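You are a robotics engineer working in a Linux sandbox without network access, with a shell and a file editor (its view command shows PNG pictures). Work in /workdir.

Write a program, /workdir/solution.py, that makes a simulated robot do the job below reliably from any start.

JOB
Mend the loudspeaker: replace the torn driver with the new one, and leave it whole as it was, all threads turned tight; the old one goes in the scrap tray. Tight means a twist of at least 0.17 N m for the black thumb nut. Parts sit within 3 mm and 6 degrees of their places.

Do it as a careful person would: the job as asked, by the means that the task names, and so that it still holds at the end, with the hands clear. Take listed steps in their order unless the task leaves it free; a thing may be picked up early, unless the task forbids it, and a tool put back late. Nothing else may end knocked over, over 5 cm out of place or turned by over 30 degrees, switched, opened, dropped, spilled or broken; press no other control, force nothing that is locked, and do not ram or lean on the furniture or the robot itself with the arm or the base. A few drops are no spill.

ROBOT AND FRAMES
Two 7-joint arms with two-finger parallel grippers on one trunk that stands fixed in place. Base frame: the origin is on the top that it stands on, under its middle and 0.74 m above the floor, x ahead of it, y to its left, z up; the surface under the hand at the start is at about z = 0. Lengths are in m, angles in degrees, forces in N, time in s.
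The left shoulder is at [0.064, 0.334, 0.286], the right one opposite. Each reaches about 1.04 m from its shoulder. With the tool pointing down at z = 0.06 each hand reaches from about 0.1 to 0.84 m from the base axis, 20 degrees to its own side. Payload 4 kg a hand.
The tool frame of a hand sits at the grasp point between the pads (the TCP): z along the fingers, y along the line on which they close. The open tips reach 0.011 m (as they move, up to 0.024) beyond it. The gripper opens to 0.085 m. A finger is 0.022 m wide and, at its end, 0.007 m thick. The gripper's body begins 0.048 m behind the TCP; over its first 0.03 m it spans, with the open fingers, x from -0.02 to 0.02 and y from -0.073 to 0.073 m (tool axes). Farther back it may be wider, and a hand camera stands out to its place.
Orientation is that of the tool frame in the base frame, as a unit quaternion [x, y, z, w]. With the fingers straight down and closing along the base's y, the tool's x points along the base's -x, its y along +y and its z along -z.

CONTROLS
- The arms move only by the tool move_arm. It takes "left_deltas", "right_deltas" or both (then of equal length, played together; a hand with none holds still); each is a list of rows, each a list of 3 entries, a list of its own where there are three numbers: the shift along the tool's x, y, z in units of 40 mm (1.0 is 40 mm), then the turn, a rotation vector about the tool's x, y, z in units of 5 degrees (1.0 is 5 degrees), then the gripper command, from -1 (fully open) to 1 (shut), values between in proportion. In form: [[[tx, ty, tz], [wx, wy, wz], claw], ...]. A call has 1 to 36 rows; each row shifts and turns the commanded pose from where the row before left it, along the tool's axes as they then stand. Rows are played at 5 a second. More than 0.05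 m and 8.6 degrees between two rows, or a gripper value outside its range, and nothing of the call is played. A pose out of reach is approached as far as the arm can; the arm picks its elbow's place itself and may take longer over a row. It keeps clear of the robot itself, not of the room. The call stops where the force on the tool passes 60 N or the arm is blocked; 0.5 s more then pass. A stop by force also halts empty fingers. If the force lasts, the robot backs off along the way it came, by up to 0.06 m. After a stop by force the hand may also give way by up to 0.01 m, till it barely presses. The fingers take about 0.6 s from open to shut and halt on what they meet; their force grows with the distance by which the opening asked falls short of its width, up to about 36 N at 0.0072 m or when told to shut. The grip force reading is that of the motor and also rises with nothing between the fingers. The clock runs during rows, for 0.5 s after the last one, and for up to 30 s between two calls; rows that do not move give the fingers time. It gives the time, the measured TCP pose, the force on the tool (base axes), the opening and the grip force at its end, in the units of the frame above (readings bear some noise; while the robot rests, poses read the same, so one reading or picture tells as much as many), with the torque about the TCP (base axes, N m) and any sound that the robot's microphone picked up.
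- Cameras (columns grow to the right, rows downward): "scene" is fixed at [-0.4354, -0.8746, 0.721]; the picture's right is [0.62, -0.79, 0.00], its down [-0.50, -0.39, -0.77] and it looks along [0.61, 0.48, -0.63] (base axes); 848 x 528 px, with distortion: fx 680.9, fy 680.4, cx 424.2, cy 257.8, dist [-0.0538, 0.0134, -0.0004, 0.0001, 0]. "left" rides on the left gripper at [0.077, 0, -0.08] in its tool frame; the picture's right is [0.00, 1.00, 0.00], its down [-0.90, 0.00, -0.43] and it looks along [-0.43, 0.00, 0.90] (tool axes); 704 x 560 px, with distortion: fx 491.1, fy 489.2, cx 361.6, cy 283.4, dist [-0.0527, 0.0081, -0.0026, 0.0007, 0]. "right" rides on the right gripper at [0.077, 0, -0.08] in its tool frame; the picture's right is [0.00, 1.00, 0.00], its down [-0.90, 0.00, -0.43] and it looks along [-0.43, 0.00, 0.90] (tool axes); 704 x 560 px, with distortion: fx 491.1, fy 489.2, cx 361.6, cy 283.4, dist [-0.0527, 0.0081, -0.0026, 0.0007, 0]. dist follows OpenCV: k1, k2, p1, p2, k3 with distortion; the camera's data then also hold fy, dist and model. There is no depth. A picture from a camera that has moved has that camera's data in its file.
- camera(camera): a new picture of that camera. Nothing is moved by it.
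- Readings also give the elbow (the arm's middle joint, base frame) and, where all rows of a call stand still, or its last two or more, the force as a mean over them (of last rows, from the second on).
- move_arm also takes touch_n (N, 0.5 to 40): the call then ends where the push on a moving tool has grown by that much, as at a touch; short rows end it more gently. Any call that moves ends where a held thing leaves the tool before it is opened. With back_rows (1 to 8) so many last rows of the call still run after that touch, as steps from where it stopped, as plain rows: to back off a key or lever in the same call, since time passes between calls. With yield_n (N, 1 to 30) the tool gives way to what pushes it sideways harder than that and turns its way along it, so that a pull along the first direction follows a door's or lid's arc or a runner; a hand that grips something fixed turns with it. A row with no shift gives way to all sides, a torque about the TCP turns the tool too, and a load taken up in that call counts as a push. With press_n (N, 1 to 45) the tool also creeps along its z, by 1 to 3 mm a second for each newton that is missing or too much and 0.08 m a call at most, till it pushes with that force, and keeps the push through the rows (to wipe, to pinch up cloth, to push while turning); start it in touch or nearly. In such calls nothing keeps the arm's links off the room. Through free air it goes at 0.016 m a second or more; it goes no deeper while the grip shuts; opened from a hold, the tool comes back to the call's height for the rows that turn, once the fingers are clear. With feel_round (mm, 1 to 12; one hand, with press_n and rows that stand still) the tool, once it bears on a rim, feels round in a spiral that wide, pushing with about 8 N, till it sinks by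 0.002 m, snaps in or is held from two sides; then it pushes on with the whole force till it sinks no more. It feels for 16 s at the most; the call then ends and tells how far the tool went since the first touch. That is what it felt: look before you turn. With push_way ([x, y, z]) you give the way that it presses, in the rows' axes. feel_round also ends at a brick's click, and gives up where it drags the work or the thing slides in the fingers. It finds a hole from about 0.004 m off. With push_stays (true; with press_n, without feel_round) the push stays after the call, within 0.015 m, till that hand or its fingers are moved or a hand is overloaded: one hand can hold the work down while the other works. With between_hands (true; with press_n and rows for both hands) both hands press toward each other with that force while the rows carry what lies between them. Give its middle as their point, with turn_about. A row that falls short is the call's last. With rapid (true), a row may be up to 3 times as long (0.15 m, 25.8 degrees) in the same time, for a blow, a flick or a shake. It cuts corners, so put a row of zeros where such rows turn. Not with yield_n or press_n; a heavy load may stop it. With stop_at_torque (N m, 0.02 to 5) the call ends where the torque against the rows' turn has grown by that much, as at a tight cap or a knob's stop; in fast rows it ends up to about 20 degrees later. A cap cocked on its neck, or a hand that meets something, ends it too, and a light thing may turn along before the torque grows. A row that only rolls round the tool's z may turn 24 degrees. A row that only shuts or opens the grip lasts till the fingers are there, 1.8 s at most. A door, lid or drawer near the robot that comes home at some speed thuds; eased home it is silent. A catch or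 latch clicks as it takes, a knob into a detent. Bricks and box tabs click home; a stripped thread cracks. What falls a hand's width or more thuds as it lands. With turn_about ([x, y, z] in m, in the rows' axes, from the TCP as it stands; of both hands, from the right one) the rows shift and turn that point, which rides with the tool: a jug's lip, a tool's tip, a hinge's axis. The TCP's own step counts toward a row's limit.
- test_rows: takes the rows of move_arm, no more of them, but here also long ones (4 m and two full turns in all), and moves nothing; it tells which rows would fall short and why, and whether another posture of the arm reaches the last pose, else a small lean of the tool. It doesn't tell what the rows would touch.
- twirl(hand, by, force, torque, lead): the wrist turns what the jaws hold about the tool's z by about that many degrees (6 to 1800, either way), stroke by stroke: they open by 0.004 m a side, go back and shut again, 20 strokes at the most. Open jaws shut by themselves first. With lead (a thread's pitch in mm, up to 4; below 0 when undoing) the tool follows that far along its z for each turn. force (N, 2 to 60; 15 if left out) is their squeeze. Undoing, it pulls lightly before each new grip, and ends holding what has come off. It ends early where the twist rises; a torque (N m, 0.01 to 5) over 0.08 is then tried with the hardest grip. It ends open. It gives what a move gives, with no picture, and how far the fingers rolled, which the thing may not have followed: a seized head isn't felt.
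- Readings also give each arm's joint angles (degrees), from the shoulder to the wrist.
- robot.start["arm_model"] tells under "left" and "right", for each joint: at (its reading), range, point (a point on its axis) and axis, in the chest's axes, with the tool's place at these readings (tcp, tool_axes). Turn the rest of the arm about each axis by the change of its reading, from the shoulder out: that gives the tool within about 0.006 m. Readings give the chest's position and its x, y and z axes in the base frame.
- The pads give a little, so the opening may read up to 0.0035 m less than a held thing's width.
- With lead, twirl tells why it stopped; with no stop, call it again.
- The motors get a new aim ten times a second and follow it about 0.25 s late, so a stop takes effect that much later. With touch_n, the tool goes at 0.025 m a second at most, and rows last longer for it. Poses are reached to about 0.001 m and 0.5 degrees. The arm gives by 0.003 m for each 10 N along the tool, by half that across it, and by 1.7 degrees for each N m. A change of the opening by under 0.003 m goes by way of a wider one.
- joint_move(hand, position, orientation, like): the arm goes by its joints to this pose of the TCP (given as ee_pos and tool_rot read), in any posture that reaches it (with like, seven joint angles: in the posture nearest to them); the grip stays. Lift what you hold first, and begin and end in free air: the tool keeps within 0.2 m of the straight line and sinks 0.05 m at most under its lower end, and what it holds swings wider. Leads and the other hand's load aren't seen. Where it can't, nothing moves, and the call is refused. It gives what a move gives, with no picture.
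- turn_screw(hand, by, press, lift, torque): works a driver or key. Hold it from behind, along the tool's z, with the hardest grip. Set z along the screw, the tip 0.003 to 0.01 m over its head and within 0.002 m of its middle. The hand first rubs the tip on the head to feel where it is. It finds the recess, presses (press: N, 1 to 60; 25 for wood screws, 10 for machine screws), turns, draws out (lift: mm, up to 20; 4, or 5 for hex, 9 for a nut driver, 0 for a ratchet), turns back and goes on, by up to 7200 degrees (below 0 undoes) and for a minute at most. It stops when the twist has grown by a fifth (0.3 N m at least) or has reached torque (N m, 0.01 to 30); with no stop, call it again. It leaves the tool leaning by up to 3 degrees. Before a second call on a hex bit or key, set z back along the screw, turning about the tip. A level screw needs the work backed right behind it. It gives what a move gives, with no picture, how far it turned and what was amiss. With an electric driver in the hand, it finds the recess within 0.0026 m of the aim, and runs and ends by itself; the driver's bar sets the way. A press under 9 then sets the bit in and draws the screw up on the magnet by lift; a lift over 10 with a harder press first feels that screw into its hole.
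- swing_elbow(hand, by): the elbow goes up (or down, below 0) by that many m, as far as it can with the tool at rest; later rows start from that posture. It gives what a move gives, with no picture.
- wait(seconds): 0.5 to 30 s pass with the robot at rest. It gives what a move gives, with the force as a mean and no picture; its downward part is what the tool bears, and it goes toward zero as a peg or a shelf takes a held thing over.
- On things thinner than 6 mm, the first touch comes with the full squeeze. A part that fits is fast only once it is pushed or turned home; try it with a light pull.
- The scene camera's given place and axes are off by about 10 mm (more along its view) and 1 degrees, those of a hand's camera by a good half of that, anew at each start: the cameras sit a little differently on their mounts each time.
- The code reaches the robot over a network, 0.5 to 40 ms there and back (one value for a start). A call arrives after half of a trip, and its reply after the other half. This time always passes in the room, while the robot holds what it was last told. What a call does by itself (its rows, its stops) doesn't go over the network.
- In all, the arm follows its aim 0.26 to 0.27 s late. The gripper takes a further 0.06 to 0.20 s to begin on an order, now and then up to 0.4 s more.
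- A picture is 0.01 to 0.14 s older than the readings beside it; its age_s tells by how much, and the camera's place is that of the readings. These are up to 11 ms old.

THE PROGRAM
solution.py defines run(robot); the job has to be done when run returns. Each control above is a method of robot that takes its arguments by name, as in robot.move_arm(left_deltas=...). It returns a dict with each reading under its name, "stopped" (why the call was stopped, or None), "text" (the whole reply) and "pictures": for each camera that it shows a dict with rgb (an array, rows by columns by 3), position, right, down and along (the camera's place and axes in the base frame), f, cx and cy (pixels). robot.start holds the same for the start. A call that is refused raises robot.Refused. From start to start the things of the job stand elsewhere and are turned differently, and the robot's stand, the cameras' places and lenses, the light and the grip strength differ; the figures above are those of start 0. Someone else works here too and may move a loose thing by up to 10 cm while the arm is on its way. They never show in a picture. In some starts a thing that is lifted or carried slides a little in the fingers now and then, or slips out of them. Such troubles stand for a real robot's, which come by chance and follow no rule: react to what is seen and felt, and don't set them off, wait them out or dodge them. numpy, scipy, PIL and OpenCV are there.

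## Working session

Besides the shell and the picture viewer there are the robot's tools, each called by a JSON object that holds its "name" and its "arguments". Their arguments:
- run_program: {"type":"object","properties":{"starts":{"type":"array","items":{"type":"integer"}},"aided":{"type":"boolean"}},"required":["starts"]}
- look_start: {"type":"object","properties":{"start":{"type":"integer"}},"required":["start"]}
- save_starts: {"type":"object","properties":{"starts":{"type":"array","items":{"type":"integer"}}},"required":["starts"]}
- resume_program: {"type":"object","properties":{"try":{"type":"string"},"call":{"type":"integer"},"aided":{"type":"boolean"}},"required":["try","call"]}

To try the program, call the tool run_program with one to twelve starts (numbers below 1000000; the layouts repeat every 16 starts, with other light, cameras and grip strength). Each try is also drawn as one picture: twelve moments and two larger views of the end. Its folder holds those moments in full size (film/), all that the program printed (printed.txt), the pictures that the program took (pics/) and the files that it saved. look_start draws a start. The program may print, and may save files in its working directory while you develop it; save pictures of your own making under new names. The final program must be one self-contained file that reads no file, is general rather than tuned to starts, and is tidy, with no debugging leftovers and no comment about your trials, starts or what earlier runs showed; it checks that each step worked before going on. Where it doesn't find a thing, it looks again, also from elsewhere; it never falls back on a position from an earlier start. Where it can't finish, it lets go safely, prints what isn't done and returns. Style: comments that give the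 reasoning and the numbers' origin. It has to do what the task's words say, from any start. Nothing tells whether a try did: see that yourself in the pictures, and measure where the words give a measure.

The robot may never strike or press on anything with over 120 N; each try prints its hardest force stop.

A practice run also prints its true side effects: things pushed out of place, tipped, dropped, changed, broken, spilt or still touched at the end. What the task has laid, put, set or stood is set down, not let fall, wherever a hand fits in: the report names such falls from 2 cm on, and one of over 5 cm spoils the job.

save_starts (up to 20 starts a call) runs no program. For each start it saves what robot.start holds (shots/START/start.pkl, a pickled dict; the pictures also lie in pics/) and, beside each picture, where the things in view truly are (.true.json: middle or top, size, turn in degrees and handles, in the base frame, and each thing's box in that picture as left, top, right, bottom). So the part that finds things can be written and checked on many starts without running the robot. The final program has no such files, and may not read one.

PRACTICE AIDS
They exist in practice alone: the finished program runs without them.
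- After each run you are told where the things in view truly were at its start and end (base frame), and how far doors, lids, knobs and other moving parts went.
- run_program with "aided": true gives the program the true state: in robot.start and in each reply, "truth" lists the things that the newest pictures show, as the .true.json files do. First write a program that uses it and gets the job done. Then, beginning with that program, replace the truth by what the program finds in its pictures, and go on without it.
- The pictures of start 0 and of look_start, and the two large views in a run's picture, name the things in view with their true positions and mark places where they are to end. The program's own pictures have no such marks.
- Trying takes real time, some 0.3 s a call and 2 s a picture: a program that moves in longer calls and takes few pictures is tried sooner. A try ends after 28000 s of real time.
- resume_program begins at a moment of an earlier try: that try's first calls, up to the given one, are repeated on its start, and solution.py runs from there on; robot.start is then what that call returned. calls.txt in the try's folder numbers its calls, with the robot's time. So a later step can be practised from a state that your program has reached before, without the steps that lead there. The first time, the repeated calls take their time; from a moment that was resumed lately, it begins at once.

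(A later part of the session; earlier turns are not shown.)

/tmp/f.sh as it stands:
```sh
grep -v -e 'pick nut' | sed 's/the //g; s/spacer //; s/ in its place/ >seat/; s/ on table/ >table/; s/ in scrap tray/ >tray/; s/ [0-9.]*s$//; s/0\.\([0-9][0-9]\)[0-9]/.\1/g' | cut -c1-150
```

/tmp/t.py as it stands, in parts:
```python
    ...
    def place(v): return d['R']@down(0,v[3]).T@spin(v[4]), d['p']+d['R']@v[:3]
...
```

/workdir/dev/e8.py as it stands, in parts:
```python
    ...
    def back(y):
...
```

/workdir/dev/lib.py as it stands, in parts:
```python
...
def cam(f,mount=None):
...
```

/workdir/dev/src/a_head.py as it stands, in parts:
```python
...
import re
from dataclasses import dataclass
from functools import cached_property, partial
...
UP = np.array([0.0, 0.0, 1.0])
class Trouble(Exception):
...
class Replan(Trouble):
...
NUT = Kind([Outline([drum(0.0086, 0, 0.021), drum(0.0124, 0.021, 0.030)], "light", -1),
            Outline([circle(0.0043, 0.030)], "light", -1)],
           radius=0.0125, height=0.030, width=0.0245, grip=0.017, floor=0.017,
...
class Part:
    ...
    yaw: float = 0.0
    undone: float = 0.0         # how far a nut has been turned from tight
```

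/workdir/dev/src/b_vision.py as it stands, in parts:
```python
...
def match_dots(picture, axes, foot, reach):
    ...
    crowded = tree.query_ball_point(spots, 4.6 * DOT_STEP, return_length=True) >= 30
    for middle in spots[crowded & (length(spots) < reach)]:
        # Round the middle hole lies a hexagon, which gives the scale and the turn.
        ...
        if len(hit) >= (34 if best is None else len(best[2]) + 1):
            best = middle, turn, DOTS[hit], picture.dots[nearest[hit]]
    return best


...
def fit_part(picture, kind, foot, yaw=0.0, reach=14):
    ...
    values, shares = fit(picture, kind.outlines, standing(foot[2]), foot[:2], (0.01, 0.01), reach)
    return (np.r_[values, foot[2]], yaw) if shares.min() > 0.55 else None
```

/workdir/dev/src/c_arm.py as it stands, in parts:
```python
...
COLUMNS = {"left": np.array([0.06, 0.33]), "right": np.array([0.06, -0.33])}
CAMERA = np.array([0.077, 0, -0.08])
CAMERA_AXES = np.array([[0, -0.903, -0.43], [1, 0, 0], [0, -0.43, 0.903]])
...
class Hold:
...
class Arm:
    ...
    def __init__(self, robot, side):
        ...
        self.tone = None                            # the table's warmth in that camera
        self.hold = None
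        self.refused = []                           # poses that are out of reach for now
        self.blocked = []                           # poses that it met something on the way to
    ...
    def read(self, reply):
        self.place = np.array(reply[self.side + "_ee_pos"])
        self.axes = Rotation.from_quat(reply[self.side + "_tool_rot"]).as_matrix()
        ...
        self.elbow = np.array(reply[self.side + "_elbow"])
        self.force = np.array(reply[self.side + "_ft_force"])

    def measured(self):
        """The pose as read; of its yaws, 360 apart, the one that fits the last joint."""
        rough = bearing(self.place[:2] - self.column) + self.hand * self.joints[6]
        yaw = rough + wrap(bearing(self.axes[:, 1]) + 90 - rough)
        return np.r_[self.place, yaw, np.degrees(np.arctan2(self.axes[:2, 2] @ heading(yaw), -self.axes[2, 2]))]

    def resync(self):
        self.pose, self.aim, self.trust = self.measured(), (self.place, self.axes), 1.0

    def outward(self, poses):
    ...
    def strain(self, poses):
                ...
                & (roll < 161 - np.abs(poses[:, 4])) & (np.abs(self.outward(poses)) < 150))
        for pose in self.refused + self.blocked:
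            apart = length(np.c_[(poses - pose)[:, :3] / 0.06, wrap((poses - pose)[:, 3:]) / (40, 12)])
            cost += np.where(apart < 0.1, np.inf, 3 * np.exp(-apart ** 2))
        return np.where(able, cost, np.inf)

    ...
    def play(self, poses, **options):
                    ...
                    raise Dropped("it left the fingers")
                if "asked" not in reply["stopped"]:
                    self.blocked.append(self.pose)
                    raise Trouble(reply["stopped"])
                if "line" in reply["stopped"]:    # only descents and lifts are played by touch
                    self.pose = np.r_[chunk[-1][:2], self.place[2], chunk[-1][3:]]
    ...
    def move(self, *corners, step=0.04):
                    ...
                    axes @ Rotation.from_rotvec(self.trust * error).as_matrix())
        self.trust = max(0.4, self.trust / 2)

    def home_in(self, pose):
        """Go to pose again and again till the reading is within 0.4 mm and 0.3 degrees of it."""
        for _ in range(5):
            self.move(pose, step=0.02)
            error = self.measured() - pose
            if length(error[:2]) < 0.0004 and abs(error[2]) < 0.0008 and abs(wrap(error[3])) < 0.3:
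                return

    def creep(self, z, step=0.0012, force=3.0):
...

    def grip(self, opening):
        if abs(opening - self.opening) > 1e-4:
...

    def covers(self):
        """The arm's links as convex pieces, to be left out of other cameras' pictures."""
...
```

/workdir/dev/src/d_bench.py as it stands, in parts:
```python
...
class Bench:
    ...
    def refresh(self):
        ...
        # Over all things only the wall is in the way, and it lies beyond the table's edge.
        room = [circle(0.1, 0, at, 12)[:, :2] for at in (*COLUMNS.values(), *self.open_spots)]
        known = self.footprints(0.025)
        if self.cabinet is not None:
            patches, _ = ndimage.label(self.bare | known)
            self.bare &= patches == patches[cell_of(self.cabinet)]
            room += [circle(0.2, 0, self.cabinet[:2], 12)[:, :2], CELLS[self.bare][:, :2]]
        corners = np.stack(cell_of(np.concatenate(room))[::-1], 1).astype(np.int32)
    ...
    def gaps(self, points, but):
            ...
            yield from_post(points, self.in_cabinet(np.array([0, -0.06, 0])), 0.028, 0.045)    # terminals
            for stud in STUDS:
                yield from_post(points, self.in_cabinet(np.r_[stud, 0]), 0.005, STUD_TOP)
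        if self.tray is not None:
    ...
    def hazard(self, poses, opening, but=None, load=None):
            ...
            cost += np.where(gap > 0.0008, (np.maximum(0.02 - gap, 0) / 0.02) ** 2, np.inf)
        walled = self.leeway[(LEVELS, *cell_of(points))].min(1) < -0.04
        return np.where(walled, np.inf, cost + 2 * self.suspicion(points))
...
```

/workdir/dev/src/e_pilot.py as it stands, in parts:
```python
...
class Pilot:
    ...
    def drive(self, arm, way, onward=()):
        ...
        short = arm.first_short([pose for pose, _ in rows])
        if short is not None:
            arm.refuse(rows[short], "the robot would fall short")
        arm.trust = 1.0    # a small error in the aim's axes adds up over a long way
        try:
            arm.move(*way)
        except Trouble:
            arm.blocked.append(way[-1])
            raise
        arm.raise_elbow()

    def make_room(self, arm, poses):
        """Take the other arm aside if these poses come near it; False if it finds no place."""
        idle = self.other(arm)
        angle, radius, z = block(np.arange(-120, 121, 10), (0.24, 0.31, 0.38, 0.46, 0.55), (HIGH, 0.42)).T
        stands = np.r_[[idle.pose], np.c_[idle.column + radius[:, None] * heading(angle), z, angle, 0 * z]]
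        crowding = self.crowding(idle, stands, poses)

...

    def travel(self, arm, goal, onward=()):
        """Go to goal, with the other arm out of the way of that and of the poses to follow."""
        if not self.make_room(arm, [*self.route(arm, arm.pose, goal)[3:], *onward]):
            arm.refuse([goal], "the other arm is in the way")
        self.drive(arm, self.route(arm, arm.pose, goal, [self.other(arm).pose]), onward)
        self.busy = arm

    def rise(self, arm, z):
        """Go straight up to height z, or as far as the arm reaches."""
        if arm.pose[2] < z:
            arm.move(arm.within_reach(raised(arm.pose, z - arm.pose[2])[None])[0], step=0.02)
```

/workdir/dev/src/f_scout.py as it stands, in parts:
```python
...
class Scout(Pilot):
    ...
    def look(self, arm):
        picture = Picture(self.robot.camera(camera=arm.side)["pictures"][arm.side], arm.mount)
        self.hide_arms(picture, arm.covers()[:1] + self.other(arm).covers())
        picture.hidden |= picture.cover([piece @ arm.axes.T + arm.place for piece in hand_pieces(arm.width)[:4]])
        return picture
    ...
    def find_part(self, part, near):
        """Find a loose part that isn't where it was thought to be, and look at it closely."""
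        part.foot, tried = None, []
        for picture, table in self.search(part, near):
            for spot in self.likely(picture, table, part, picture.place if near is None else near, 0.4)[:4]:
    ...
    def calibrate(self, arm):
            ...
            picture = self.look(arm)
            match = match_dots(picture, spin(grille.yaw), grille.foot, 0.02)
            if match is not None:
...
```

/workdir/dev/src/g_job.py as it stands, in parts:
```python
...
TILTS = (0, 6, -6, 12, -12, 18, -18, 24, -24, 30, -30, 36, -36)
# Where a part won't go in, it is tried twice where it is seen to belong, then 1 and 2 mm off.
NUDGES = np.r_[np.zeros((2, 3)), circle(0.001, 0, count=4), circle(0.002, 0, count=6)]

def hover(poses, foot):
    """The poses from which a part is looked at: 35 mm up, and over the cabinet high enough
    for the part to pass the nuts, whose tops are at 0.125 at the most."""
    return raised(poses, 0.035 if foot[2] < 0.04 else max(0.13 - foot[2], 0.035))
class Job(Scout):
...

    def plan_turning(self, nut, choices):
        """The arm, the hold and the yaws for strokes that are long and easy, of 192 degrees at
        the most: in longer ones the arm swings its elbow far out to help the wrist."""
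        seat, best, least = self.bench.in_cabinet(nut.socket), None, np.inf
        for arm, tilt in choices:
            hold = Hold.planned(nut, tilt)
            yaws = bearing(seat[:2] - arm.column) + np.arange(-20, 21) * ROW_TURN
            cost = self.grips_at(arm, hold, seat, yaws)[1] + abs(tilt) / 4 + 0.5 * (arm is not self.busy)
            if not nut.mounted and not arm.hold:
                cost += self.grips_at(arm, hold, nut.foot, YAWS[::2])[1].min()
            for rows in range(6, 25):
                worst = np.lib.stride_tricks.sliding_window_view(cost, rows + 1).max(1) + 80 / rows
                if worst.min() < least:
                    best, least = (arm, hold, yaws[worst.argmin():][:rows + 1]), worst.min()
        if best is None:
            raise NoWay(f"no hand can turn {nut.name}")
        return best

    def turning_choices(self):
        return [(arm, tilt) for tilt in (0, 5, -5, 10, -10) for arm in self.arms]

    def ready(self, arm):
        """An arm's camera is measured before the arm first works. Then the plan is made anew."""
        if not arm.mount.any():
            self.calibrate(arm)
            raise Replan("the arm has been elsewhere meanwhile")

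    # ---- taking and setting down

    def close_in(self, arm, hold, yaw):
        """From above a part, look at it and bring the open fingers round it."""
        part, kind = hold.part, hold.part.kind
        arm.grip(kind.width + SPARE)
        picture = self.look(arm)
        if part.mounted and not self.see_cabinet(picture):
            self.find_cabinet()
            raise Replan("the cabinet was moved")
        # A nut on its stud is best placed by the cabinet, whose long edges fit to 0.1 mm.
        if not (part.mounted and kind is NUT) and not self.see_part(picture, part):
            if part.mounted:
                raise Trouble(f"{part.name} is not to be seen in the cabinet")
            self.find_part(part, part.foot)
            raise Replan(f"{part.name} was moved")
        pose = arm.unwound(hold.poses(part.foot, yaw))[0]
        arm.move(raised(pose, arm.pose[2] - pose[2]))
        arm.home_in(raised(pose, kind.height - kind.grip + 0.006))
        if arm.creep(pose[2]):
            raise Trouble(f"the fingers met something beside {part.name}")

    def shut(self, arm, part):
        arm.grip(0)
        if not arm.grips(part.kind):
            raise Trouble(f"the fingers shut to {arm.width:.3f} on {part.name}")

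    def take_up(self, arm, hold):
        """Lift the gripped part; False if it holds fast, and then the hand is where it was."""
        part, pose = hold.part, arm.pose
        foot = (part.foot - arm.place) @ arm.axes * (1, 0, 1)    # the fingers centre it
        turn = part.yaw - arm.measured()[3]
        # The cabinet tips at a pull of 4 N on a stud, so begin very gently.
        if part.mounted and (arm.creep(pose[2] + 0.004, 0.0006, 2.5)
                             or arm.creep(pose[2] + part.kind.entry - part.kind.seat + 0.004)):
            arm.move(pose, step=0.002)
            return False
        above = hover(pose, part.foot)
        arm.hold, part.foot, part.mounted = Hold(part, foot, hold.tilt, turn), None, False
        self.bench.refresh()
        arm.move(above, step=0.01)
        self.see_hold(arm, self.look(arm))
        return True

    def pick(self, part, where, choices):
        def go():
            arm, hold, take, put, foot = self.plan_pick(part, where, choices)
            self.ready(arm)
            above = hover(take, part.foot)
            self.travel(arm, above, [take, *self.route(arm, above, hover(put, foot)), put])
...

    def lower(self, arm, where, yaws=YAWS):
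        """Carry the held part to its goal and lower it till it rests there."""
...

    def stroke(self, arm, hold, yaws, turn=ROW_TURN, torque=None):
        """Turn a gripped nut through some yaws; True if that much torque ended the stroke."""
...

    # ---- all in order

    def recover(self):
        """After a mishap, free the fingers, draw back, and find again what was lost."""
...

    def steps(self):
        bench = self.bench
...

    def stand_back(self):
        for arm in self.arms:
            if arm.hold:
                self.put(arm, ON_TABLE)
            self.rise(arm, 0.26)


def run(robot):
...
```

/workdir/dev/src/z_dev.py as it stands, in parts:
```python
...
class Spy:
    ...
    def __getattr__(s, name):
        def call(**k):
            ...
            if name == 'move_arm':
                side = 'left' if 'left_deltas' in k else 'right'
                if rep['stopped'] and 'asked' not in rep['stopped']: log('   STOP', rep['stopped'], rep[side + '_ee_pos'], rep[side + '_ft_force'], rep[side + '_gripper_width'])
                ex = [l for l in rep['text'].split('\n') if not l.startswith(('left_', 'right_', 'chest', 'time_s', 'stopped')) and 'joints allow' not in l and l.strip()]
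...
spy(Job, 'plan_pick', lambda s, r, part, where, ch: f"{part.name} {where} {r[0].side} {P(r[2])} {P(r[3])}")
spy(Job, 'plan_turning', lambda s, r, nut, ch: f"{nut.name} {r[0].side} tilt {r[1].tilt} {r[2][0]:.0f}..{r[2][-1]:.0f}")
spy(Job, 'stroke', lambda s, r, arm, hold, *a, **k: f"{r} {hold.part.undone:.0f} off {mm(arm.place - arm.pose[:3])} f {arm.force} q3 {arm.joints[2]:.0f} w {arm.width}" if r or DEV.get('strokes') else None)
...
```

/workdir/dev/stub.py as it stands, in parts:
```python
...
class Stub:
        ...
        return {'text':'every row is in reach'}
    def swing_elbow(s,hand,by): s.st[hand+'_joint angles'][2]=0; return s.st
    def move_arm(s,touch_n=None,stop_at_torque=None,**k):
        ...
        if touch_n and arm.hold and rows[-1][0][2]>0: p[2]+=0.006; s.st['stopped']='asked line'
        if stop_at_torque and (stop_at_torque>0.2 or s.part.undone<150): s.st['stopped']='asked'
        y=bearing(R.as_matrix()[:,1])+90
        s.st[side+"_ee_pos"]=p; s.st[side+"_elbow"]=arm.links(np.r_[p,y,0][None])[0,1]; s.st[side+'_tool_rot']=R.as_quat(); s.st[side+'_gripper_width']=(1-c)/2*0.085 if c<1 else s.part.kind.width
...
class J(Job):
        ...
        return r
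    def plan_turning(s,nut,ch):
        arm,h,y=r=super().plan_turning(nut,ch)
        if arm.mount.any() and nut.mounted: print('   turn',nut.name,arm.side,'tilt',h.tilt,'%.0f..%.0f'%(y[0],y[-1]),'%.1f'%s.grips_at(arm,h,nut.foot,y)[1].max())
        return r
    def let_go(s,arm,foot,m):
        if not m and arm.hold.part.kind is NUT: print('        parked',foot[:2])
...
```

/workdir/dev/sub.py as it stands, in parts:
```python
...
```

```bash
cd /workdir; grep -h 'drive right' runs/014_start14/log.txt | cut -c1-110 | head -6; cat > /tmp/e.py <<'E'
exec(open('/workdir/dev/sub.py').read())
# --- head
sub("Outline([circle(0.0043, 0.030)]", "Outline([circle(0.0048, 0.030)]")
sub("""    undone: float = 0.0         # how far""", """    last: np.ndarray = None     # where to begin looking for it if it is lost
    undone: float = 0.0         # how far""")
# --- arm
sub("CAMERA = np.array([0.077, 0, -0.08])", "CAMERA = np.array([0.077, 0, -0.0795])")
sub("""        self.hold = None
        self.refused""", """        self.bias = np.zeros(3)                     # what the hand's place is more than it reads
        self.hold = None
        self.refused""")
sub("""np.array(reply[self.side + "_ee_pos"])""", """np.array(reply[self.side + "_ee_pos"]) + self.bias""")
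sub("""        self.force = np.array(reply[self.side + "_ft_force"])
""", """        self.force = np.array(reply[self.side + "_ft_force"])
        self.torque = reply[self.side + "_wrist_torque"][2]

    def read_camera(self, data):
        \"\"\"The hand's place reads up to 1.5 mm off, alike for all poses near each other, but the
        place that comes with its camera's picture does not.\"\"\"
        seen = np.c_[data["right"], data["down"], data["along"]] @ CAMERA_AXES.T
        self.axes = Rotation.from_matrix(seen).as_matrix()
        change = data["position"] - self.axes @ CAMERA - self.place
        self.bias, self.place, self.aim = self.bias + change, self.place + change, (self.aim[0] + change, self.aim[1])
""")
sub("""        for pose in self.refused + self.blocked:
            apart = length(np.c_[(poses - pose)[:, :3] / 0.06, wrap((poses - pose)[:, 3:]) / (40, 12)])
            cost += np.where(apart < 0.1, np.inf, 3 * np.exp(-apart ** 2))
""", """        for shunned, price in ((self.refused, 5), (self.blocked, np.inf)):
            for pose in shunned:
                apart = length(np.c_[(poses - pose)[:, :3] / 0.06, wrap((poses - pose)[:, 3:]) / (40, 12)])
                cost += np.where(apart < 0.1, price, 0) + 3 * np.exp(-apart ** 2)
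""")
sub("""                if "asked" not in reply["stopped"]:""", """                if "asked" not in reply["stopped"] and "feel_round" not in options:""")
sub("""                if "line" in reply["stopped"]:    # only descents and lifts are played by touch""",
    """                if "touch_n" in options:    # only descents and lifts are played by touch""")
sub("""        self.trust = max(0.4, self.trust / 2)

    def home_in(self, pose):
        \"\"\"Go to pose again and again till the reading is within 0.4 mm and 0.3 degrees of it.\"\"\"
        for _ in range(5):
            self.move(pose, step=0.02)
            error = self.measured() - pose
            if length(error[:2]) < 0.0004 and abs(error[2]) < 0.0008 and abs(wrap(error[3])) < 0.3:
                return
""", """        self.trust = max(0.3, self.trust / (1 + self.trust))
""")
sub("""    def grip(self, opening):""", """    def feel_round(self):
        \"\"\"Press lightly down and circle, till what bears on a rim sinks into its hole.\"\"\"
        self.play([self.pose] * 2, press_n=5, feel_round=4, push_way=(-UP @ self.aim[1]).tolist())
        self.resync()

    def twist(self):
        \"\"\"The torque about the upright. A reading scatters by 0.025 N m, so one that may be
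        more than scatter is checked by five more.\"\"\"
        readings = [self.torque]
        while len(readings) < 6 and abs(readings[0]) > 0.08:
            self.read(self.robot.wait(seconds=0.5))
            readings.append(self.torque)
        return abs(np.mean(readings))

    def grip(self, opening):""")
sub("""    def covers(self):""", """    def upright(self):
        \"\"\"The pose, on the hand's side of the column, in which the upper arm stands upright.\"\"\"
        outward = self.outward(self.pose)
        return np.r_[self.column + FOREARM * heading(outward), SHOULDER_Z + UPPER_ARM - HAND, outward, 0]

    def untwist(self):
        \"\"\"Turn the first and the third joint against each other, which moves only the upright
        upper arm, till the third is at its middle.\"\"\"
        self.read(self.robot.joint_move(
            hand=self.side, position=(self.place - self.bias).tolist(),
            orientation=Rotation.from_matrix(self.axes).as_quat().tolist(),
            like=[self.hand * float(self.outward(self.pose)), 0, 0, 90, 0, 90, 0]))
        self.resync()

    def covers(self):""")
# --- bench
sub("""        room = [circle(0.1, 0, at, 12)[:, :2] for at in (*COLUMNS.values(), *self.open_spots)]
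        known = self.footprints(0.025)
""", """        # A hand, which is 0.08 wide each way, fits where it started and over the job's things.
        roomy = [*COLUMNS.values(), *self.open_spots, *(part.foot for part in self.loose())]
        room = [circle(0.08, 0, at[:2], 12)[:, :2] for at in roomy + [self.tray] * (self.tray is not None)]
        known = self.footprints(0.025)
""")
sub("room += [circle(0.2, 0, self.cabinet[:2], 12)[:, :2]", "room += [circle(0.18, 0, self.cabinet[:2], 12)[:, :2]")
sub(".min(1) < -0.04", ".min(1) < -0.015")
sub("""            for stud in STUDS:
                yield from_post(points, self.in_cabinet(np.r_[stud, 0]), 0.005, STUD_TOP)""",
"""            # A stud is thin enough to pass between the hand's points, so it is taken larger.
            for stud in STUDS:
                yield from_post(points, self.in_cabinet(np.r_[stud, 0]), 0.006, STUD_TOP + 0.008)""")
# --- pilot
sub("""        try:
            arm.move(*way)
        except Trouble:
            arm.blocked.append(way[-1])
            raise
""", """        try:
            arm.move(*way)
            if length(arm.force) > 10:    # loads and scatter make up 4 N at the most
                raise Trouble(f"the {arm.side} hand touches something")
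        except Dropped:
            raise
        except Trouble:
            arm.blocked.append(way[-1])
            gone = length(np.array(way)[:, :3] - arm.place).argmin()
            arm.move(*way[gone::-1][:6])
            raise
""")
sub("""    def travel(self, arm, goal, onward=()):
        \"\"\"Go to goal, with the other arm out of the way of that and of the poses to follow.\"\"\"
""", """    def travel(self, arm, goal, onward=()):
        \"\"\"Go to goal, with the other arm out of the way of that and of the poses to follow.\"\"\"
        # Working close to its column, an arm may end up with two joints half a turn round,
        # near their ends. From there much is out of its reach.
        if abs(arm.joints[2]) > 100 and length(goal[:3] - arm.pose[:3]) > 0.08:
            with suppress(Replan, self.robot.Refused):
                self.go(arm, arm.upright())
                arm.untwist()
        self.go(arm, goal, onward)

    def go(self, arm, goal, onward=()):
""")
sub("from dataclasses import dataclass", "from contextlib import suppress\nfrom dataclasses import dataclass")
# --- scout
sub("""        picture = Picture(self.robot.camera(camera=arm.side)["pictures"][arm.side], arm.mount)
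""", """        picture = Picture(self.robot.camera(camera=arm.side)["pictures"][arm.side], arm.mount)
        arm.read_camera(picture.data)
""")
sub("""        part.foot, tried = None, []
        for picture, table in self.search(part, near):""", """        part.foot, part.last, tried = None, near, []
        for picture, table in self.search(part, near):""")
E
python3 /tmp/e.py
cat > /tmp/c.py <<'E'
exec(open('/workdir/dev/lib.py').read())
fs=sorted(glob.glob('/workdir/runs/014_start8/cam_*.pkl'))[:12]
ims=[]
for f in fs:
    p,d=cam(f); g=[t for t in d['truth'] if t['name']=='round grille']
    if not g: continue
    g=g[0]; ft=np.r_[np.array(g['centre'][:2])-spin(g['yaw'])[:2,:2]@[0,0.0092],0.085]
    m=match_dots(p,spin(g['yaw']),ft,0.02); print(f[-10:],m and (m[0]*1000,round(m[1],1),len(m[2])))
E
python3 /tmp/c.py; head -24 runs/014_start8/log.txt | cut -c1-140
```

```text
   7.1   drive right (250.9 -273.0 438.5 y-75.0 t12.0) top 0.44 q [ 35. -14.   1.] elb 0.01
  12.5   drive right (286.1 -274.3 163.0 y-135.0 t-12.0) top 0.44 q [20. -4. 16.] elb 0.01
  25.1   drive right (319.8 -218.0 219.5 y-105.0 t30.0) top 0.22 q [40. 21. -1.] elb 0.01
  33.1   drive right (198.5 -236.6 140.1 y-60.0 t30.0) top 0.22 q [ 61.  15. -17.] elb 0.03
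  39.5   drive right (257.5 -314.0 233.3 y0.0 t0.0) top 0.23 q [ 59. -16.  43.] elb 0.10
  44.0   drive right (214.8 -253.2 163.0 y60.0 t-12.0) top 0.23 q [74.  3. 41.] elb 0.01
0006.8.pkl (array([10.46,  0.79]), np.float64(-1.1), 61)
0013.3.pkl (array([ 2.99, -9.06]), np.float64(-0.8), 61)
0028.6.pkl (array([ 9.3 , -0.06]), np.float64(-0.4), 61)
0035.0.pkl (array([6.47, 8.13]), np.float64(-0.5), 61)
0038.8.pkl (array([-2.6 , 12.45]), np.float64(-0.7), 61)
0046.9.pkl (array([-11.07,   4.75]), np.float64(-0.4), 61)
0052.1.pkl (array([-10.47,  -3.3 ]), np.float64(-0.3), 61)
0056.8.pkl (array([-10.18,  -6.16]), np.float64(-0.3), 61)
0060.3.pkl (array([-5.14, -7.5 ]), np.float64(-0.5), 61)
0068.4.pkl None
0074.8.pkl (array([-5.62, -7.66]), np.float64(-0.5), 61)
0078.3.pkl (array([-10.6 ,  -6.53]), np.float64(-0.7), 61)
   0.0 STEP 0 find the things calls 0 cpu 0
   0.0   hints [array([ 339.9, -340.4])]
   6.8   drive right (339.9 -365.4 379.3 y-90.0 t12.0) top 0.38 q [25. -5. 17.] elb 0.02
   6.8   find_cabinet [0.95] [  0.336  -0.307 345.434] tone -0.003 | err [10.5 -1.3  0. ] yaw -0.6 tilt 0
  13.3   drive right (357.2 -294.6 159.0 y-150.0 t0.0) top 0.38 q [22. 12. 18.] elb 0.02
  24.0   drive left (243.9 175.7 330.0 y-40.0 t0.0) top 0.36 q [ 53. -10.  11.] elb 0.02
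  28.6   drive right (281.1 -249.6 219.5 y-90.0 t30.0) top 0.22 q [48. 12.  2.] elb 0.00
  35.0   drive right (307.0 -330.4 163.0 y-30.0 t-12.0) top 0.22 q [18. 13. 28.] elb 0.03
  38.8   drive right (327.4 -252.2 233.3 y15.0 t0.0) top 0.23 q [31.  1. 15.] elb 0.00
  46.9    swing right [-17.  16.  28. 139. -43.  52. 156.]
  46.9   drive right (290.4 -342.3 140.1 y75.0 t30.0) top 0.23 q [-17.  16.  28.] elb 0.04
  52.1   drive right (412.4 -328.9 219.5 y120.0 t30.0) top 0.26 q [-6. 27. 17.] elb 0.03
  56.8   drive right (275.0 -323.5 229.4 y135.0 t-12.0) top 0.23 q [ 17. -13.   0.] elb 0.01
  60.3   drive right (368.7 -279.3 159.0 y165.0 t0.0) top 0.23 q [15. 13.  7.] elb 0.00
  60.3 PRINT Trying to find the things: the grille moved while it was looked at
  62.8 STEP 0 find the things calls 33 cpu 5
  68.4   drive right (331.4 -289.3 339.9 y105.0 t12.0) top 0.34 q [10. -3. 13.] elb 0.01
  68.4   find_cabinet [1.] [  0.314  -0.306 345.477] tone -0.003 | err [-11.3  -0.    0. ] yaw -0.5 tilt 0
  74.8   drive right (346.9 -278.0 159.0 y165.0 t0.0) top 0.34 q [17. 11.  8.] elb 0.01
  78.3   drive right (253.2 -322.2 229.4 y135.0 t-12.0) top 0.23 q [ 10. -16.  -8.] elb 0.02
  82.8   drive right (390.6 -327.6 219.5 y120.0 t30.0) top 0.23 q [-9. 24. 12.] elb 0.02
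  87.5   drive right (268.6 -341.0 140.1 y75.0 t30.0) top 0.22 q [-25.  14.  23.] elb 0.02
  93.8   drive right (305.6 -250.9 233.3 y15.0 t0.0) top 0.23 q [ -7.  -1. -24.] elb 0.01
  97.6   drive right (285.2 -329.1 163.0 y-30.0 t-12.0) top 0.23 q [-16.  10. -11.] elb 0.02
```

```bash
cd /workdir; cat > /tmp/c.py <<'E'
exec(open('/workdir/dev/lib.py').read())
fs=sorted(glob.glob('/workdir/runs/014_start8/cam_*.pkl'))[1:9]
views=[]; foot=np.array([0.336,-0.307,0.085]); yaw=345.434
for f in fs:
    p,d=cam(f); m=match_dots(p,spin(yaw),foot,0.02); print(f[-10:],m and (m[0]*1000,round(m[1],1),len(m[2])), d['pic']['age_s'])
    if m: views.append((p,*m[2:]))
leeway = np.r_[np.full(3, 0.006), np.full(3, 0.01), 0.02, 0.02, 10]
guess = np.r_[np.zeros(6), foot[:2], yaw]
def errors(scaled):
    values, misses = guess + scaled * leeway, [scaled]
    axes, ft = standing(foot[2])(values[6:])
    for picture, points, pixels in views:
        picture.remount(values[:6])
        misses.append((picture.pixel(points @ axes.T + ft) - pixels).ravel())
    return misses
for loss in ('soft_l1','linear'):
    b=least_squares(lambda s:np.concatenate(errors(s)),np.zeros(9),loss=loss,f_scale=0.5); print(b.x*leeway*1000,b.nfev,b.status,[round(float(m.std()),2) for m in errors(b.x)])
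E
python3 /tmp/c.py; grep -h calibrate runs/014_*/log.txt | cut -c1-110
```

```text
0013.3.pkl (array([ -7.09, -10.57]), np.float64(-0.2), 61) 0.041
0028.6.pkl (array([-0.87, -1.5 ]), np.float64(0.2), 61) 0.017
0035.0.pkl (array([-3.78,  6.66]), np.float64(0.1), 61) 0.025
0038.8.pkl (array([-12.89,  10.89]), np.float64(-0.1), 61) 0.046
0046.9.pkl (array([-16.91,   0.63]), np.float64(0.0), 34) 0.019
0052.1.pkl None 0.033
0056.8.pkl None 0.043
0060.3.pkl (array([-15.24,  -9.08]), np.float64(0.1), 61) 0.023
[  9.7    5.45  -1.64   8.48   1.82  -0.25 -10.75   2.29  63.76] 19 2 [0.64, 0.13, 0.13, 0.37, 0.1, 3.36, 0.27]
[  5.89   4.3    1.22   6.97  19.4  -10.76 -10.25   1.46 953.41] 6 2 [0.82, 0.8, 0.73, 2.24, 0.51, 2.31, 1.8]
  55.9   calibrate right [0.6 2.3 2.1] [ 0.487  0.519 -0.075] n 492 rms 0.35
  53.5   calibrate right [-0.4 -2.6 -2.2] [-0.064  0.059  0.014] n 492 rms 0.46
 152.0   calibrate left [ 0.4  1.8 -5.4] [-0.642 -0.004  0.681] n 492 rms 0.28
  55.9   calibrate right [ 3.5  0.4 11.5] [ 0.367 -0.38  -0.636] n 492 rms 0.34
 148.2   calibrate left [-0.3 -5.   4.2] [ 0.336 -0.385  0.321] n 492 rms 0.50
  62.7   calibrate right [ 3.3 -2.5  9.5] [ 0.267 -0.424 -0.492] n 492 rms 0.43
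 381.7   calibrate left [-1.  -3.6  1.7] [ 0.618  0.378 -0.006] n 492 rms 0.47
  80.0   calibrate right [ 1.7 -1.1 -2.6] [-0.628 -0.113  0.167] n 492 rms 0.39
 189.4   calibrate left [-0.7  3.8  5.1] [-0.456 -0.094  0.491] n 431 rms 0.46
  73.0   calibrate left [ 1.7  6.1 -8.5] [ 0.363 -0.078 -0.081] n 492 rms 0.54
 196.8   calibrate right [-6.8 -2.4  0.4] [ 0.038  0.293 -0.371] n 492 rms 0.37
  64.4   calibrate right [ 4.1  5.3 -0.2] [-0.379 -0.459  0.678] n 492 rms 0.49
 355.9   calibrate left [-0.8  7.   5.2] [-0.291 -0.018  0.132] n 431 rms 0.47
 108.5   calibrate right [ 9.6  4.6 -1.8] [ 0.232  0.162 -0.043] n 431 rms 0.42
```

```bash
cd /workdir; cat > /tmp/e.py <<'E'
exec(open('/workdir/dev/sub.py').read())
sub("""    for middle in spots[crowded & (length(spots) < reach)]:""", """    # Any hole may pass for the middle one, so the true middle must get its chance to outdo it.
    for middle in spots[crowded & (length(spots) < reach + 4 * DOT_STEP)]:""")
sub("""            best = middle, turn, DOTS[hit], picture.dots[nearest[hit]]
    return best
""", """            best = middle, turn, DOTS[hit], picture.dots[nearest[hit]]
    return best if best is not None and length(best[0]) < reach else None
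""")
sub("match = match_dots(picture, spin(grille.yaw), grille.foot, 0.02)", "match = match_dots(picture, spin(grille.yaw), grille.foot, 0.035)")
s=open('/workdir/dev/src/g_job.py').read()
def cut(a,b,new):
    global s
    i=s.index(a); j=s.index(b,i) if b else len(s); s=s[:i]+new+s[j:]
cut("# Where a part won't go in","\n\ndef hover",'''# The wrist's torque is read to about 0.01 N m, and free turning takes up to 0.02 of it.
ASKED, TIGHT = 0.17, 0.25
''')
cut("    def plan_turning","    def turning_choices",'''    def plan_turning(self, nut, choices):
        """The arm, the hold, the yaws and the easiest of them, for strokes that are long and
        easy. In strokes of over 192 degrees the arm swings its elbow far out to help the wrist."""
        seat, best, least = self.bench.in_cabinet(nut.socket), None, np.inf
        for arm, tilt in choices:
            hold = Hold.planned(nut, tilt)
            yaws = bearing(seat[:2] - arm.column) + np.arange(-20, 21) * ROW_TURN
            cost = self.grips_at(arm, hold, seat, yaws)[1] + abs(tilt) / 4 + 0.5 * (arm is not self.busy)
            if not nut.mounted and not arm.hold:
                cost += self.grips_at(arm, hold, nut.foot, YAWS[::2])[1].min()
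            for rows in range(6, 25):
                worst = np.lib.stride_tricks.sliding_window_view(cost, rows + 1).max(1) + 80 / rows
                if worst.min() < least:
                    span = slice(worst.argmin(), worst.argmin() + rows + 1)
                    best, least = (arm, hold, yaws[span], yaws[span][cost[span].argmin()]), worst.min()
        if best is None:
            raise NoWay(f"no hand can turn {nut.name}")
        return best

    def stroke_ends(self, arm, hold, yaws):
        """The least and the greatest of some yaws that the robot says a hand at a nut gets to."""
        foot, ends = hold.part.foot, []
        self.make_room(arm, list(hold.poses(foot, yaws)))
        for side in (yaws[yaws < arm.pose[3] - 1][::-1], yaws[yaws > arm.pose[3] + 1]):
            side = np.r_[arm.pose[3], side]
            for poses in (hold.poses(foot, side), hover(hold.poses(foot, side), foot)):
                crowded = np.flatnonzero(np.isinf(self.crowding(arm, poses, [self.other(arm).pose])))
                for short in (arm.first_short(poses), *crowded[:1]):
                    if short is not None:
                        side = side[:max(short - 1, 1)]
            ends.append(side[-1])
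        return ends

''')
cut("    def close_in","    def pick",'''    def close_in(self, arm, hold, yaw):
        """From above a part, look at it and bring the open fingers round it."""
        part, kind = hold.part, hold.part.kind
        arm.grip(kind.width + SPARE)
        picture = self.look(arm)
        if part.mounted and not self.see_cabinet(picture):
            self.find_cabinet()
            raise Replan("the cabinet was moved")
        # A nut on its stud is best placed by the cabinet, whose long edges fit to 0.1 mm. So
        # is any other part that sits in it too crooked to be recognised.
        if not (part.mounted and kind is NUT) and not self.see_part(picture, part) and not part.mounted:
            self.find_part(part, part.foot)
            raise Replan(f"{part.name} was moved")
        pose = arm.unwound(hold.poses(part.foot, yaw))[0]
        arm.move(raised(pose, arm.pose[2] - pose[2]))
        arm.move(raised(pose, kind.height - kind.grip + 0.006), step=0.02)
        if arm.creep(pose[2]):
            raise Trouble(f"the fingers met something beside {part.name}")

    def shut(self, arm, part):
        arm.grip(0)
        if not arm.grips(part.kind):
            raise Trouble(f"the fingers shut to {arm.width:.3f} on {part.name}")

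    def draw_out(self, arm, kind, z):
        """Lift a gripped part to where the hand is at height z; False if it holds fast, and then
        the hand is back where it was. The cabinet tips at a pull of 4 N on a stud, and lifts at
        8 N in its middle, where a driver's 1.5 N come on top."""
        pose, force = arm.pose, 2.5 if kind is NUT else 5.5
        stuck = arm.creep(min(pose[2] + 0.004, z), 0.0006, force) or arm.creep(z, 0.0012, force + 0.5)
        if stuck:
            arm.move(pose, step=0.002)
        return not stuck

    def take_up(self, arm, hold):
        """Lift the gripped part; False if it holds fast."""
        part, kind, pose = hold.part, hold.part.kind, arm.pose
        foot = (part.foot - arm.place) @ arm.axes * (1, 0, 1)    # the fingers centre it
        turn = part.yaw - arm.measured()[3]
        arm.hold = Hold(part, foot, hold.tilt, turn)
        if part.mounted and not self.draw_out(arm, kind, pose[2] + kind.entry - kind.seat + 0.004):
            arm.hold = None
            return False
        above = hover(pose, part.foot)
        part.foot, part.mounted = None, False
        self.bench.refresh()
        arm.move(above, step=0.01)
        self.see_hold(arm, self.look(arm))
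        return True

    def locate(self, part):
        if part.foot is None and not self.holder(part):
            self.find_part(part, part.last)

''')
s=s.replace('''        def go():
            arm, hold, take, put, foot = self.plan_pick(part, where, choices)
''','''        def go():
            self.locate(part)
            arm, hold, take, put, foot = self.plan_pick(part, where, choices)
''')
cut("    def lower","    def let_go",'''    def seat(self, arm, foot, yaw):
        """Lower the held part into its place in the cabinet; returns where its foot is."""
        hold, kind = arm.hold, arm.hold.part.kind
        depth = kind.entry - kind.seat
        for count in range(6):
            arm.move(raised(arm.unwound(hold.poses(foot, yaw))[0], depth + 0.005), step=0.015)
            foot, yaw = self.aim(arm, IN_PLACE, foot, yaw)
            pose = arm.unwound(hold.poses(foot, yaw))[0]
            arm.move(raised(pose, depth + 0.003))
            # A part that catches stays too high by half of depth or more, or by 7 mm.
            enough = pose[2] + min(depth / 3, 0.003)
            if not arm.creep(pose[2] - 0.006):
                raise Trouble(f"nothing bears {hold.part.name} in its place")
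            # The arm lands within 1 mm, which is often too much for a nut but seldom for the rest.
            if arm.place[2] > enough and (kind is NUT or count > 1):
                arm.feel_round()
            if arm.place[2] < enough or not self.draw_out(arm, kind, pose[2] + depth + 0.004):
                return foot
        raise Trouble(f"{hold.part.name} will not go in")

    def lower(self, arm, where, yaws=YAWS):
        """Carry the held part to its goal and lower it till it rests there; returns its foot."""
        hold, kind = arm.hold, arm.hold.part.kind

        def go():
            tried = YAWS[::4] if where is ON_TABLE else yaws
            if kind is GRILLE and where is IN_PLACE:
                tried = [self.bench.cabinet[2] - hold.turn]
            cost, pose, foot = self.best_placing(arm, hold, self.goals(hold.part, where), tried)
            if np.isinf(cost):
                raise NoWay(f"{hold.part.name} cannot be set down {where} in this grip")
            self.travel(arm, hover(pose, foot), [pose])
            foot, yaw = self.aim(arm, where, foot, pose[3])
            if where is IN_PLACE:
                return self.seat(arm, foot, yaw)
            pose = arm.unwound(hold.poses(foot, yaw))[0]
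            arm.move(raised(pose, 0.008), step=0.015)
            if arm.creep(pose[2] - 0.006) and arm.place[2] < pose[2] + 0.003:
                return foot
            self.bench.shunned.append(foot)
            arm.move(hover(pose, foot), step=0.01)
            raise Replan("the part does not rest where it should")
        return persist(go)

''')
cut("    def stroke(self","    # ---- all in order",'''    def sweep(self, arm, hold, yaw):
        """The poses that take the hand round a nut to some yaw."""
        count = int(abs(yaw - arm.pose[3]) / (ROW_TURN + 0.1)) + 1
        return hold.poses(hold.part.foot, np.linspace(arm.pose[3], yaw, count + 1)[1:])

    def stroke(self, arm, hold, yaw, **options):
        """Turn a gripped nut till the hand has some yaw; True if a torque ended the stroke."""
        nut, before = hold.part, arm.measured()[3]
        poses = self.sweep(arm, hold, yaw)
        poses[:, 2] = arm.pose[2] + PITCH * (poses[:, 3] - arm.pose[3]) / 360
        stopped = arm.play([arm.pose, *poses], **options)
        nut.undone += arm.measured()[3] - before
        nut.foot[:2] += 0.3 * (arm.place - arm.pose[:3])[:2]    # the cabinet creeps a little
        return stopped

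    def regrip(self, arm, hold, yaw):
        """Let go of a nut, turn the hand to some yaw, and grip the nut again."""
        arm.grip(NUT.width + 0.008)
        arm.move(*self.sweep(arm, hold, yaw))
        self.shut(arm, hold.part)

    def grip_nut(self, nut):
        """Grip a nut on its stud; returns the arm, the hold and the yaws at a stroke's ends."""
        def go():
            arm, hold, yaws, easiest = self.plan_turning(nut, self.turning_choices())
            self.ready(arm)
            pose = hold.poses(nut.foot, easiest)[0]
            self.travel(arm, hover(pose, nut.foot), [pose])
            low, high = self.stroke_ends(arm, hold, yaws)
            if high - low < 40:
                arm.refuse([pose], "the hand cannot turn there")
            self.close_in(arm, hold, easiest)
            return arm, hold, low, high
        arm, *rest = persist(go)
        self.shut(arm, nut)
        return arm, *rest

    def spin_off(self, arm, hold, low, high):
        """Seen from above, a nut comes off as the yaw grows. Past its thread it only spins."""
        nut = hold.part
        while nut.undone < (NUT_TURNS + 4) * 360:
            self.stroke(arm, hold, high)
            if nut.undone > NUT_TURNS * 360 + 120 and self.take_up(arm, hold):
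                return
            self.regrip(arm, hold, low)
        nut.undone = NUT_TURNS * 360
        raise Trouble(f"{nut.name} does not come off")

    def unscrew(self, nut):
        if nut.mounted:
            self.spin_off(*self.grip_nut(nut))
        if self.holder(nut):
            self.put(self.holder(nut), ON_TABLE)

    def spin_on(self, arm, hold, low, high):
        """Turn a gripped nut till it is tight; False if it never gets so, or does far too soon.

        Long strokes take it to 60 degrees before its seat. There its torque grows by 0.006 N m
        a degree, so from then on the steps are as short as the torque that is missing asks.
        Weak fingers may slip before TIGHT; a steady 0.02 over what is asked does as well."""
        nut, twists = hold.part, [0.0]
        while twists[-1] < TIGHT and min(twists[-8:]) < ASKED + 0.02:
            if nut.undone < -2 * 360:
                return False
            if arm.pose[3] - low < 4:
                self.regrip(arm, hold, high)
            by = np.clip((TIGHT - twists[-1]) / 0.01, 4, 24)
            if nut.undone - 60 > by and twists[-1] < 0.1:
                stopped = self.stroke(arm, hold, max(arm.pose[3] - nut.undone + 60, low), stop_at_torque=TIGHT)
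            else:
                stopped = self.stroke(arm, hold, max(arm.pose[3] - by, low))
            twists.append(ASKED if stopped else arm.twist())
        return nut.undone < 360

    def set_on(self, nut):
        """Put a nut on its stud and keep hold of it; returns the same as grip_nut."""
        self.locate(nut)
        arm = self.holder(nut)
        if not arm:
            arm, hold, *_ = self.plan_turning(nut, self.turning_choices())
            self.pick(nut, IN_PLACE, [(arm, hold.tilt)])
        try:
            _, hold, yaws, _ = self.plan_turning(nut, [(arm, arm.hold.tilt)])
            foot = self.lower(arm, IN_PLACE, yaws[len(yaws) // 3:])
        except NoWay:
            self.put(arm, ON_TABLE)
            raise
        held = arm.hold
        self.let_go(arm, foot, True)
        nut.undone = NUT_TURNS * 360
        low, high = self.stroke_ends(arm, hold, yaws)
        # The first stroke is made before the fingers let go, so that the thread has the nut.
        self.stroke(arm, held, low, stop_at_torque=TIGHT)
        if high - low < 40:
            raise Trouble(f"the hand cannot turn {nut.name} in this grip")
        self.regrip(arm, hold, high)
        return arm, hold, low, high

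    def screw_on(self, nut):
        arm, hold, low, high = self.grip_nut(nut) if nut.mounted else self.set_on(nut)
        if not self.spin_on(arm, hold, low, high):
            turned, nut.undone = NUT_TURNS * 360 - nut.undone, max(nut.undone, 0)
            self.regrip(arm, hold, low)
            self.spin_off(arm, hold, low, high)
            raise Trouble(f"{nut.name} was not tight on its seat after {turned:.0f} degrees")
        arm.grip(NUT.width + SPARE)
        self.rise(arm, arm.pose[2] + 0.035)

''')
cut("    def recover","    def steps",'''    def recover(self, height=0.2):
        """Open the fingers that carry nothing, so that they lift nothing, and draw back."""
        for arm in self.arms:
            if arm.hold and (arm.hold.part.mounted or not arm.grips(arm.hold.part.kind)):
                arm.hold.part.last, arm.hold = arm.place, None
            if not arm.hold and arm.opening == 0:
                arm.grip(min(arm.width + SPARE, FULL_OPENING))
            self.rise(arm, height)

''')
cut("    def stand_back","\n\ndef run",'''    def stand_back(self):
        self.recover()
        for arm in self.arms:
            if arm.hold:
                self.put(arm, ON_TABLE)
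        self.recover(0.26)
''')
open('/workdir/dev/src/g_job.py','w').write(s)
sub("""            if short is not None:
                        side""" if 0 else """    return (np.r_[values, foot[2]], yaw) if shares.min() > 0.55 else None""", """    return (np.r_[values, foot[2]], yaw) if shares[0] > 0.55 and shares[1] > 0.45 else None""")
# dev wrapper
sub("""spy(Job, 'plan_turning', lambda s, r, nut, ch: f"{nut.name} {r[0].side} tilt {r[1].tilt} {r[2][0]:.0f}..{r[2][-1]:.0f}")""",
"""spy(Job, 'plan_turning', lambda s, r, nut, ch: f"{nut.name} {r[0].side} tilt {r[1].tilt:.1f} {r[2][0]:.0f}..{r[2][-1]:.0f} at {r[3]:.0f}")
spy(Job, 'stroke_ends', lambda s, r, *a: np.round(r))
spy(Arm, 'feel_round', lambda s, r: f"{P(s.measured())} {ST.get('stop')}")
spy(Arm, 'untwist', lambda s, r: np.round(s.joints))
spy(Arm, 'twist', lambda s, r: f"{r:.3f}" if r > 0.07 else None)
spy(Job, 'spin_on', lambda s, r, arm, hold, *a: f"{r} {hold.part.undone:.0f}")""")
sub("""                side = 'left' if 'left_deltas' in k else 'right'
""","""                side = 'left' if 'left_deltas' in k else 'right'; ST['stop'] = rep['stopped']
""")
sub("if rep['stopped'] and 'asked' not in rep['stopped']: log(","if rep['stopped'] and 'asked' not in rep['stopped'] and 'feel_round' not in k: log(")
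E
python3 /tmp/e.py
python3 - <<'E'
s=open('/workdir/dev/stub.py').read()
s=s.replace("    def swing_elbow","    def wait(s,seconds): return s.st\n    def swing_elbow")
s=s.replace("        if stop_at_torque and (stop_at_torque>0.2 or s.part.undone<150): s.st['stopped']='asked'\n","        s.st[side+'_wrist_torque']=[0,0,max(0,(25-s.part.undone)*0.006) if hasattr(s,'part') else 0]\n")
s=s.replace("arm,h,y=r=super()","arm,h,y,_=r=super()")
open('/workdir/dev/stub.py','w').write(s)
E
python3 dev/stub.py 1 0 1 2 3 4 5 6 7 8 9 10 11 12 13 14 15 > /tmp/stub.txt 2>&1; grep -v 'pick\|parked\|turn nut\|step_aside' /tmp/stub.txt | cut -c1-150 | head -80
```

```text
layout 0
The loudspeaker is mended.
  sim 1312 cpu 10
layout 1
The loudspeaker is mended.
  sim 1399 cpu 11
layout 2
The loudspeaker is mended.
  sim 1379 cpu 10
layout 3
The loudspeaker is mended.
  sim 1390 cpu 10
layout 4
The loudspeaker is mended.
  sim 1363 cpu 11
layout 5
      refuse left no way is clear (0.351 0.436 0.420 y20 t0)
      refuse left no way is clear (0.365 0.384 0.420 y10 t0)
      refuse left no way is clear (0.370 0.330 0.420 y0 t0)
      refuse left no way is clear (0.286 0.412 0.420 y20 t0)
      refuse left no way is clear (0.286 0.412 0.330 y20 t0)
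      refuse left no way is clear (0.365 0.276 0.420 y-10 t0)
      refuse left no way is clear (0.296 0.372 0.420 y10 t0)
      refuse left no way is clear (0.296 0.372 0.330 y10 t0)
      refuse left no way is clear (0.351 0.224 0.420 y-20 t0)
      refuse left no way is clear (0.351 0.436 0.420 y20 t0)
      refuse left no way is clear (0.300 0.330 0.420 y0 t0)
      refuse left no way is clear (0.370 0.330 0.420 y0 t0)
      refuse left no way is clear (0.286 0.412 0.330 y20 t0)
      refuse left no way is clear (0.365 0.384 0.420 y10 t0)
      refuse left no way is clear (0.286 0.412 0.420 y20 t0)
      refuse left no way is clear (0.365 0.276 0.420 y-10 t0)
      refuse left no way is clear (0.351 0.224 0.420 y-20 t0)
      refuse left no way is clear (0.296 0.372 0.330 y10 t0)
      refuse left no way is clear (0.351 0.436 0.420 y20 t0)
      refuse left no way is clear (0.300 0.330 0.420 y0 t0)
      refuse left no way is clear (0.296 0.372 0.420 y10 t0)
      refuse left no way is clear (0.286 0.412 0.330 y20 t0)
      refuse left no way is clear (0.370 0.330 0.420 y0 t0)
      refuse left no way is clear (0.351 0.224 0.420 y-20 t0)
      refuse left no way is clear (0.286 0.412 0.420 y20 t0)
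      refuse left no way is clear (0.365 0.276 0.420 y-10 t0)
      refuse left no way is clear (0.296 0.372 0.330 y10 t0)
      refuse left no way is clear (0.300 0.330 0.420 y0 t0)
      refuse left no way is clear (0.351 0.224 0.420 y-20 t0)
      refuse left no way is clear (0.286 0.412 0.330 y20 t0)
      refuse left no way is clear (0.296 0.372 0.420 y10 t0)
      refuse left no way is clear (0.286 0.412 0.420 y20 t0)
      refuse left no way is clear (0.365 0.276 0.420 y-10 t0)
      refuse left no way is clear (0.296 0.372 0.330 y10 t0)
      refuse left no way is clear (0.300 0.330 0.420 y0 t0)
      refuse left no way is clear (0.351 0.224 0.420 y-20 t0)
      refuse left no way is clear (0.286 0.412 0.330 y20 t0)
      refuse left no way is clear (0.286 0.412 0.420 y20 t0)
      refuse left no way is clear (0.365 0.276 0.420 y-10 t0)
      refuse left no way is clear (0.296 0.372 0.420 y10 t0)
      refuse left no way is clear (0.296 0.372 0.330 y10 t0)
      refuse left no way is clear (0.300 0.330 0.420 y0 t0)
      refuse left no way is clear (0.351 0.224 0.420 y-20 t0)
      refuse left no way is clear (0.286 0.412 0.330 y20 t0)
      refuse left no way is clear (0.286 0.412 0.420 y20 t0)
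      refuse left no way is clear (0.365 0.276 0.420 y-10 t0)
      refuse left no way is clear (0.296 0.372 0.330 y10 t0)
      refuse left no way is clear (0.296 0.372 0.420 y10 t0)
      refuse left no way is clear (0.351 0.224 0.420 y-20 t0)
      refuse left no way is clear (0.300 0.330 0.420 y0 t0)
Trying to put the new driver in its place: no arm gets there
      refuse left no way is clear (0.286 0.412 0.420 y20 t0)
      refuse left no way is clear (0.286 0.412 0.330 y20 t0)
      refuse left no way is clear (0.296 0.372 0.420 y10 t0)
      refuse left no way is clear (0.296 0.372 0.330 y10 t0)
      refuse left no way is clear (0.286 0.412 0.420 y20 t0)
      refuse left no way is clear (0.286 0.412 0.330 y20 t0)
      refuse left no way is clear (0.296 0.372 0.420 y10 t0)
      refuse left no way is clear (0.296 0.372 0.330 y10 t0)
      refuse left no way is clear (0.286 0.412 0.420 y20 t0)
      refuse left no way is clear (0.286 0.412 0.330 y20 t0)
      refuse left no way is clear (0.296 0.372 0.420 y10 t0)
      refuse left no way is clear (0.296 0.372 0.330 y10 t0)
      refuse left no way is clear (0.286 0.412 0.420 y20 t0)
```

```bash
cd /workdir; grep -v 'pick\|parked\|turn nut\|step_aside\|refuse' /tmp/stub.txt | cut -c1-150 | tail -42 | paste -sd' ' | fold -w 200; awk '/^layout 5/,/refuse/' /tmp/stub.txt | sh /tmp/f.sh; awk '/^layout/{l=$2} /refuse/{c[l]++} END{for(k in c)print k,c[k]}' /tmp/stub.txt
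```

```text
  sim 1363 cpu 11 layout 5 Trying to put the new driver in its place: no arm gets there Trying to put the new driver in its place: no arm gets there Trying to put the new driver in its place: no arm g
ets there Trying to put the new driver in its place: no arm gets there Not done: put the new driver in its place; put the spacer ring in its place; put the grille in its place; screw on nut 1; screw o
n nut 2; screw on nut   sim 702 cpu 49 layout 6 The loudspeaker is mended.   sim 1335 cpu 10 layout 7 The loudspeaker is mended.   sim 1355 cpu 11 layout 8 The loudspeaker is mended.   sim 1302 cpu 11
 layout 9 The loudspeaker is mended.   sim 1380 cpu 14 layout 10 The loudspeaker is mended.   sim 1358 cpu 11 layout 11 Trying to screw on nut 1: no arm gets there Trying to screw on nut 1: no arm get
s there Trying to screw on nut 1: no arm gets there Trying to screw on nut 1: no arm gets there Not done: screw on nut 1; screw on nut 2; screw on nut 3   sim 927 cpu 47 layout 12 The loudspeaker is m
ended.   sim 1375 cpu 13 layout 13 The loudspeaker is mended.   sim 1339 cpu 13 layout 14 The loudspeaker is mended.   sim 1376 cpu 11 layout 15 The loudspeaker is mended.   sim 1378 cpu 10
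layout 5
   turn nut 1 right tilt 0 -76..116 3.0
        parked [ 0.2  -0.02]
   turn nut 2 right tilt 0 -4..188 1.2
        parked [ 0.2  -0.12]
   turn nut 3 right tilt 0 36..228 1.7
        parked [-0.06  0.18]
   pick grille >table left (.15 .15 .11 y-75 t-12) (.08 -.16 .02 y-0 t-12) 1.6 1.0
         step_aside right (.30 -.33 .42 y0 t0) top 0.42
   pick ring >table left (.15 .15 .11 y-70 t-12) (-.16 .17 .02 y-160 t-12) 1.4 1.1
   pick torn driver >tray right (.15 .15 .10 y105 t12) (.22 .41 .05 y100 t12) 1.8 1.1
   pick new driver >seat right (.01 .11 .05 y120 t-12) (.15 .15 .10 y-70 t-12) 3.4 2.3
      refuse left no way is clear (.35 .43 .42 y20 t0)
5 200
11 117
```

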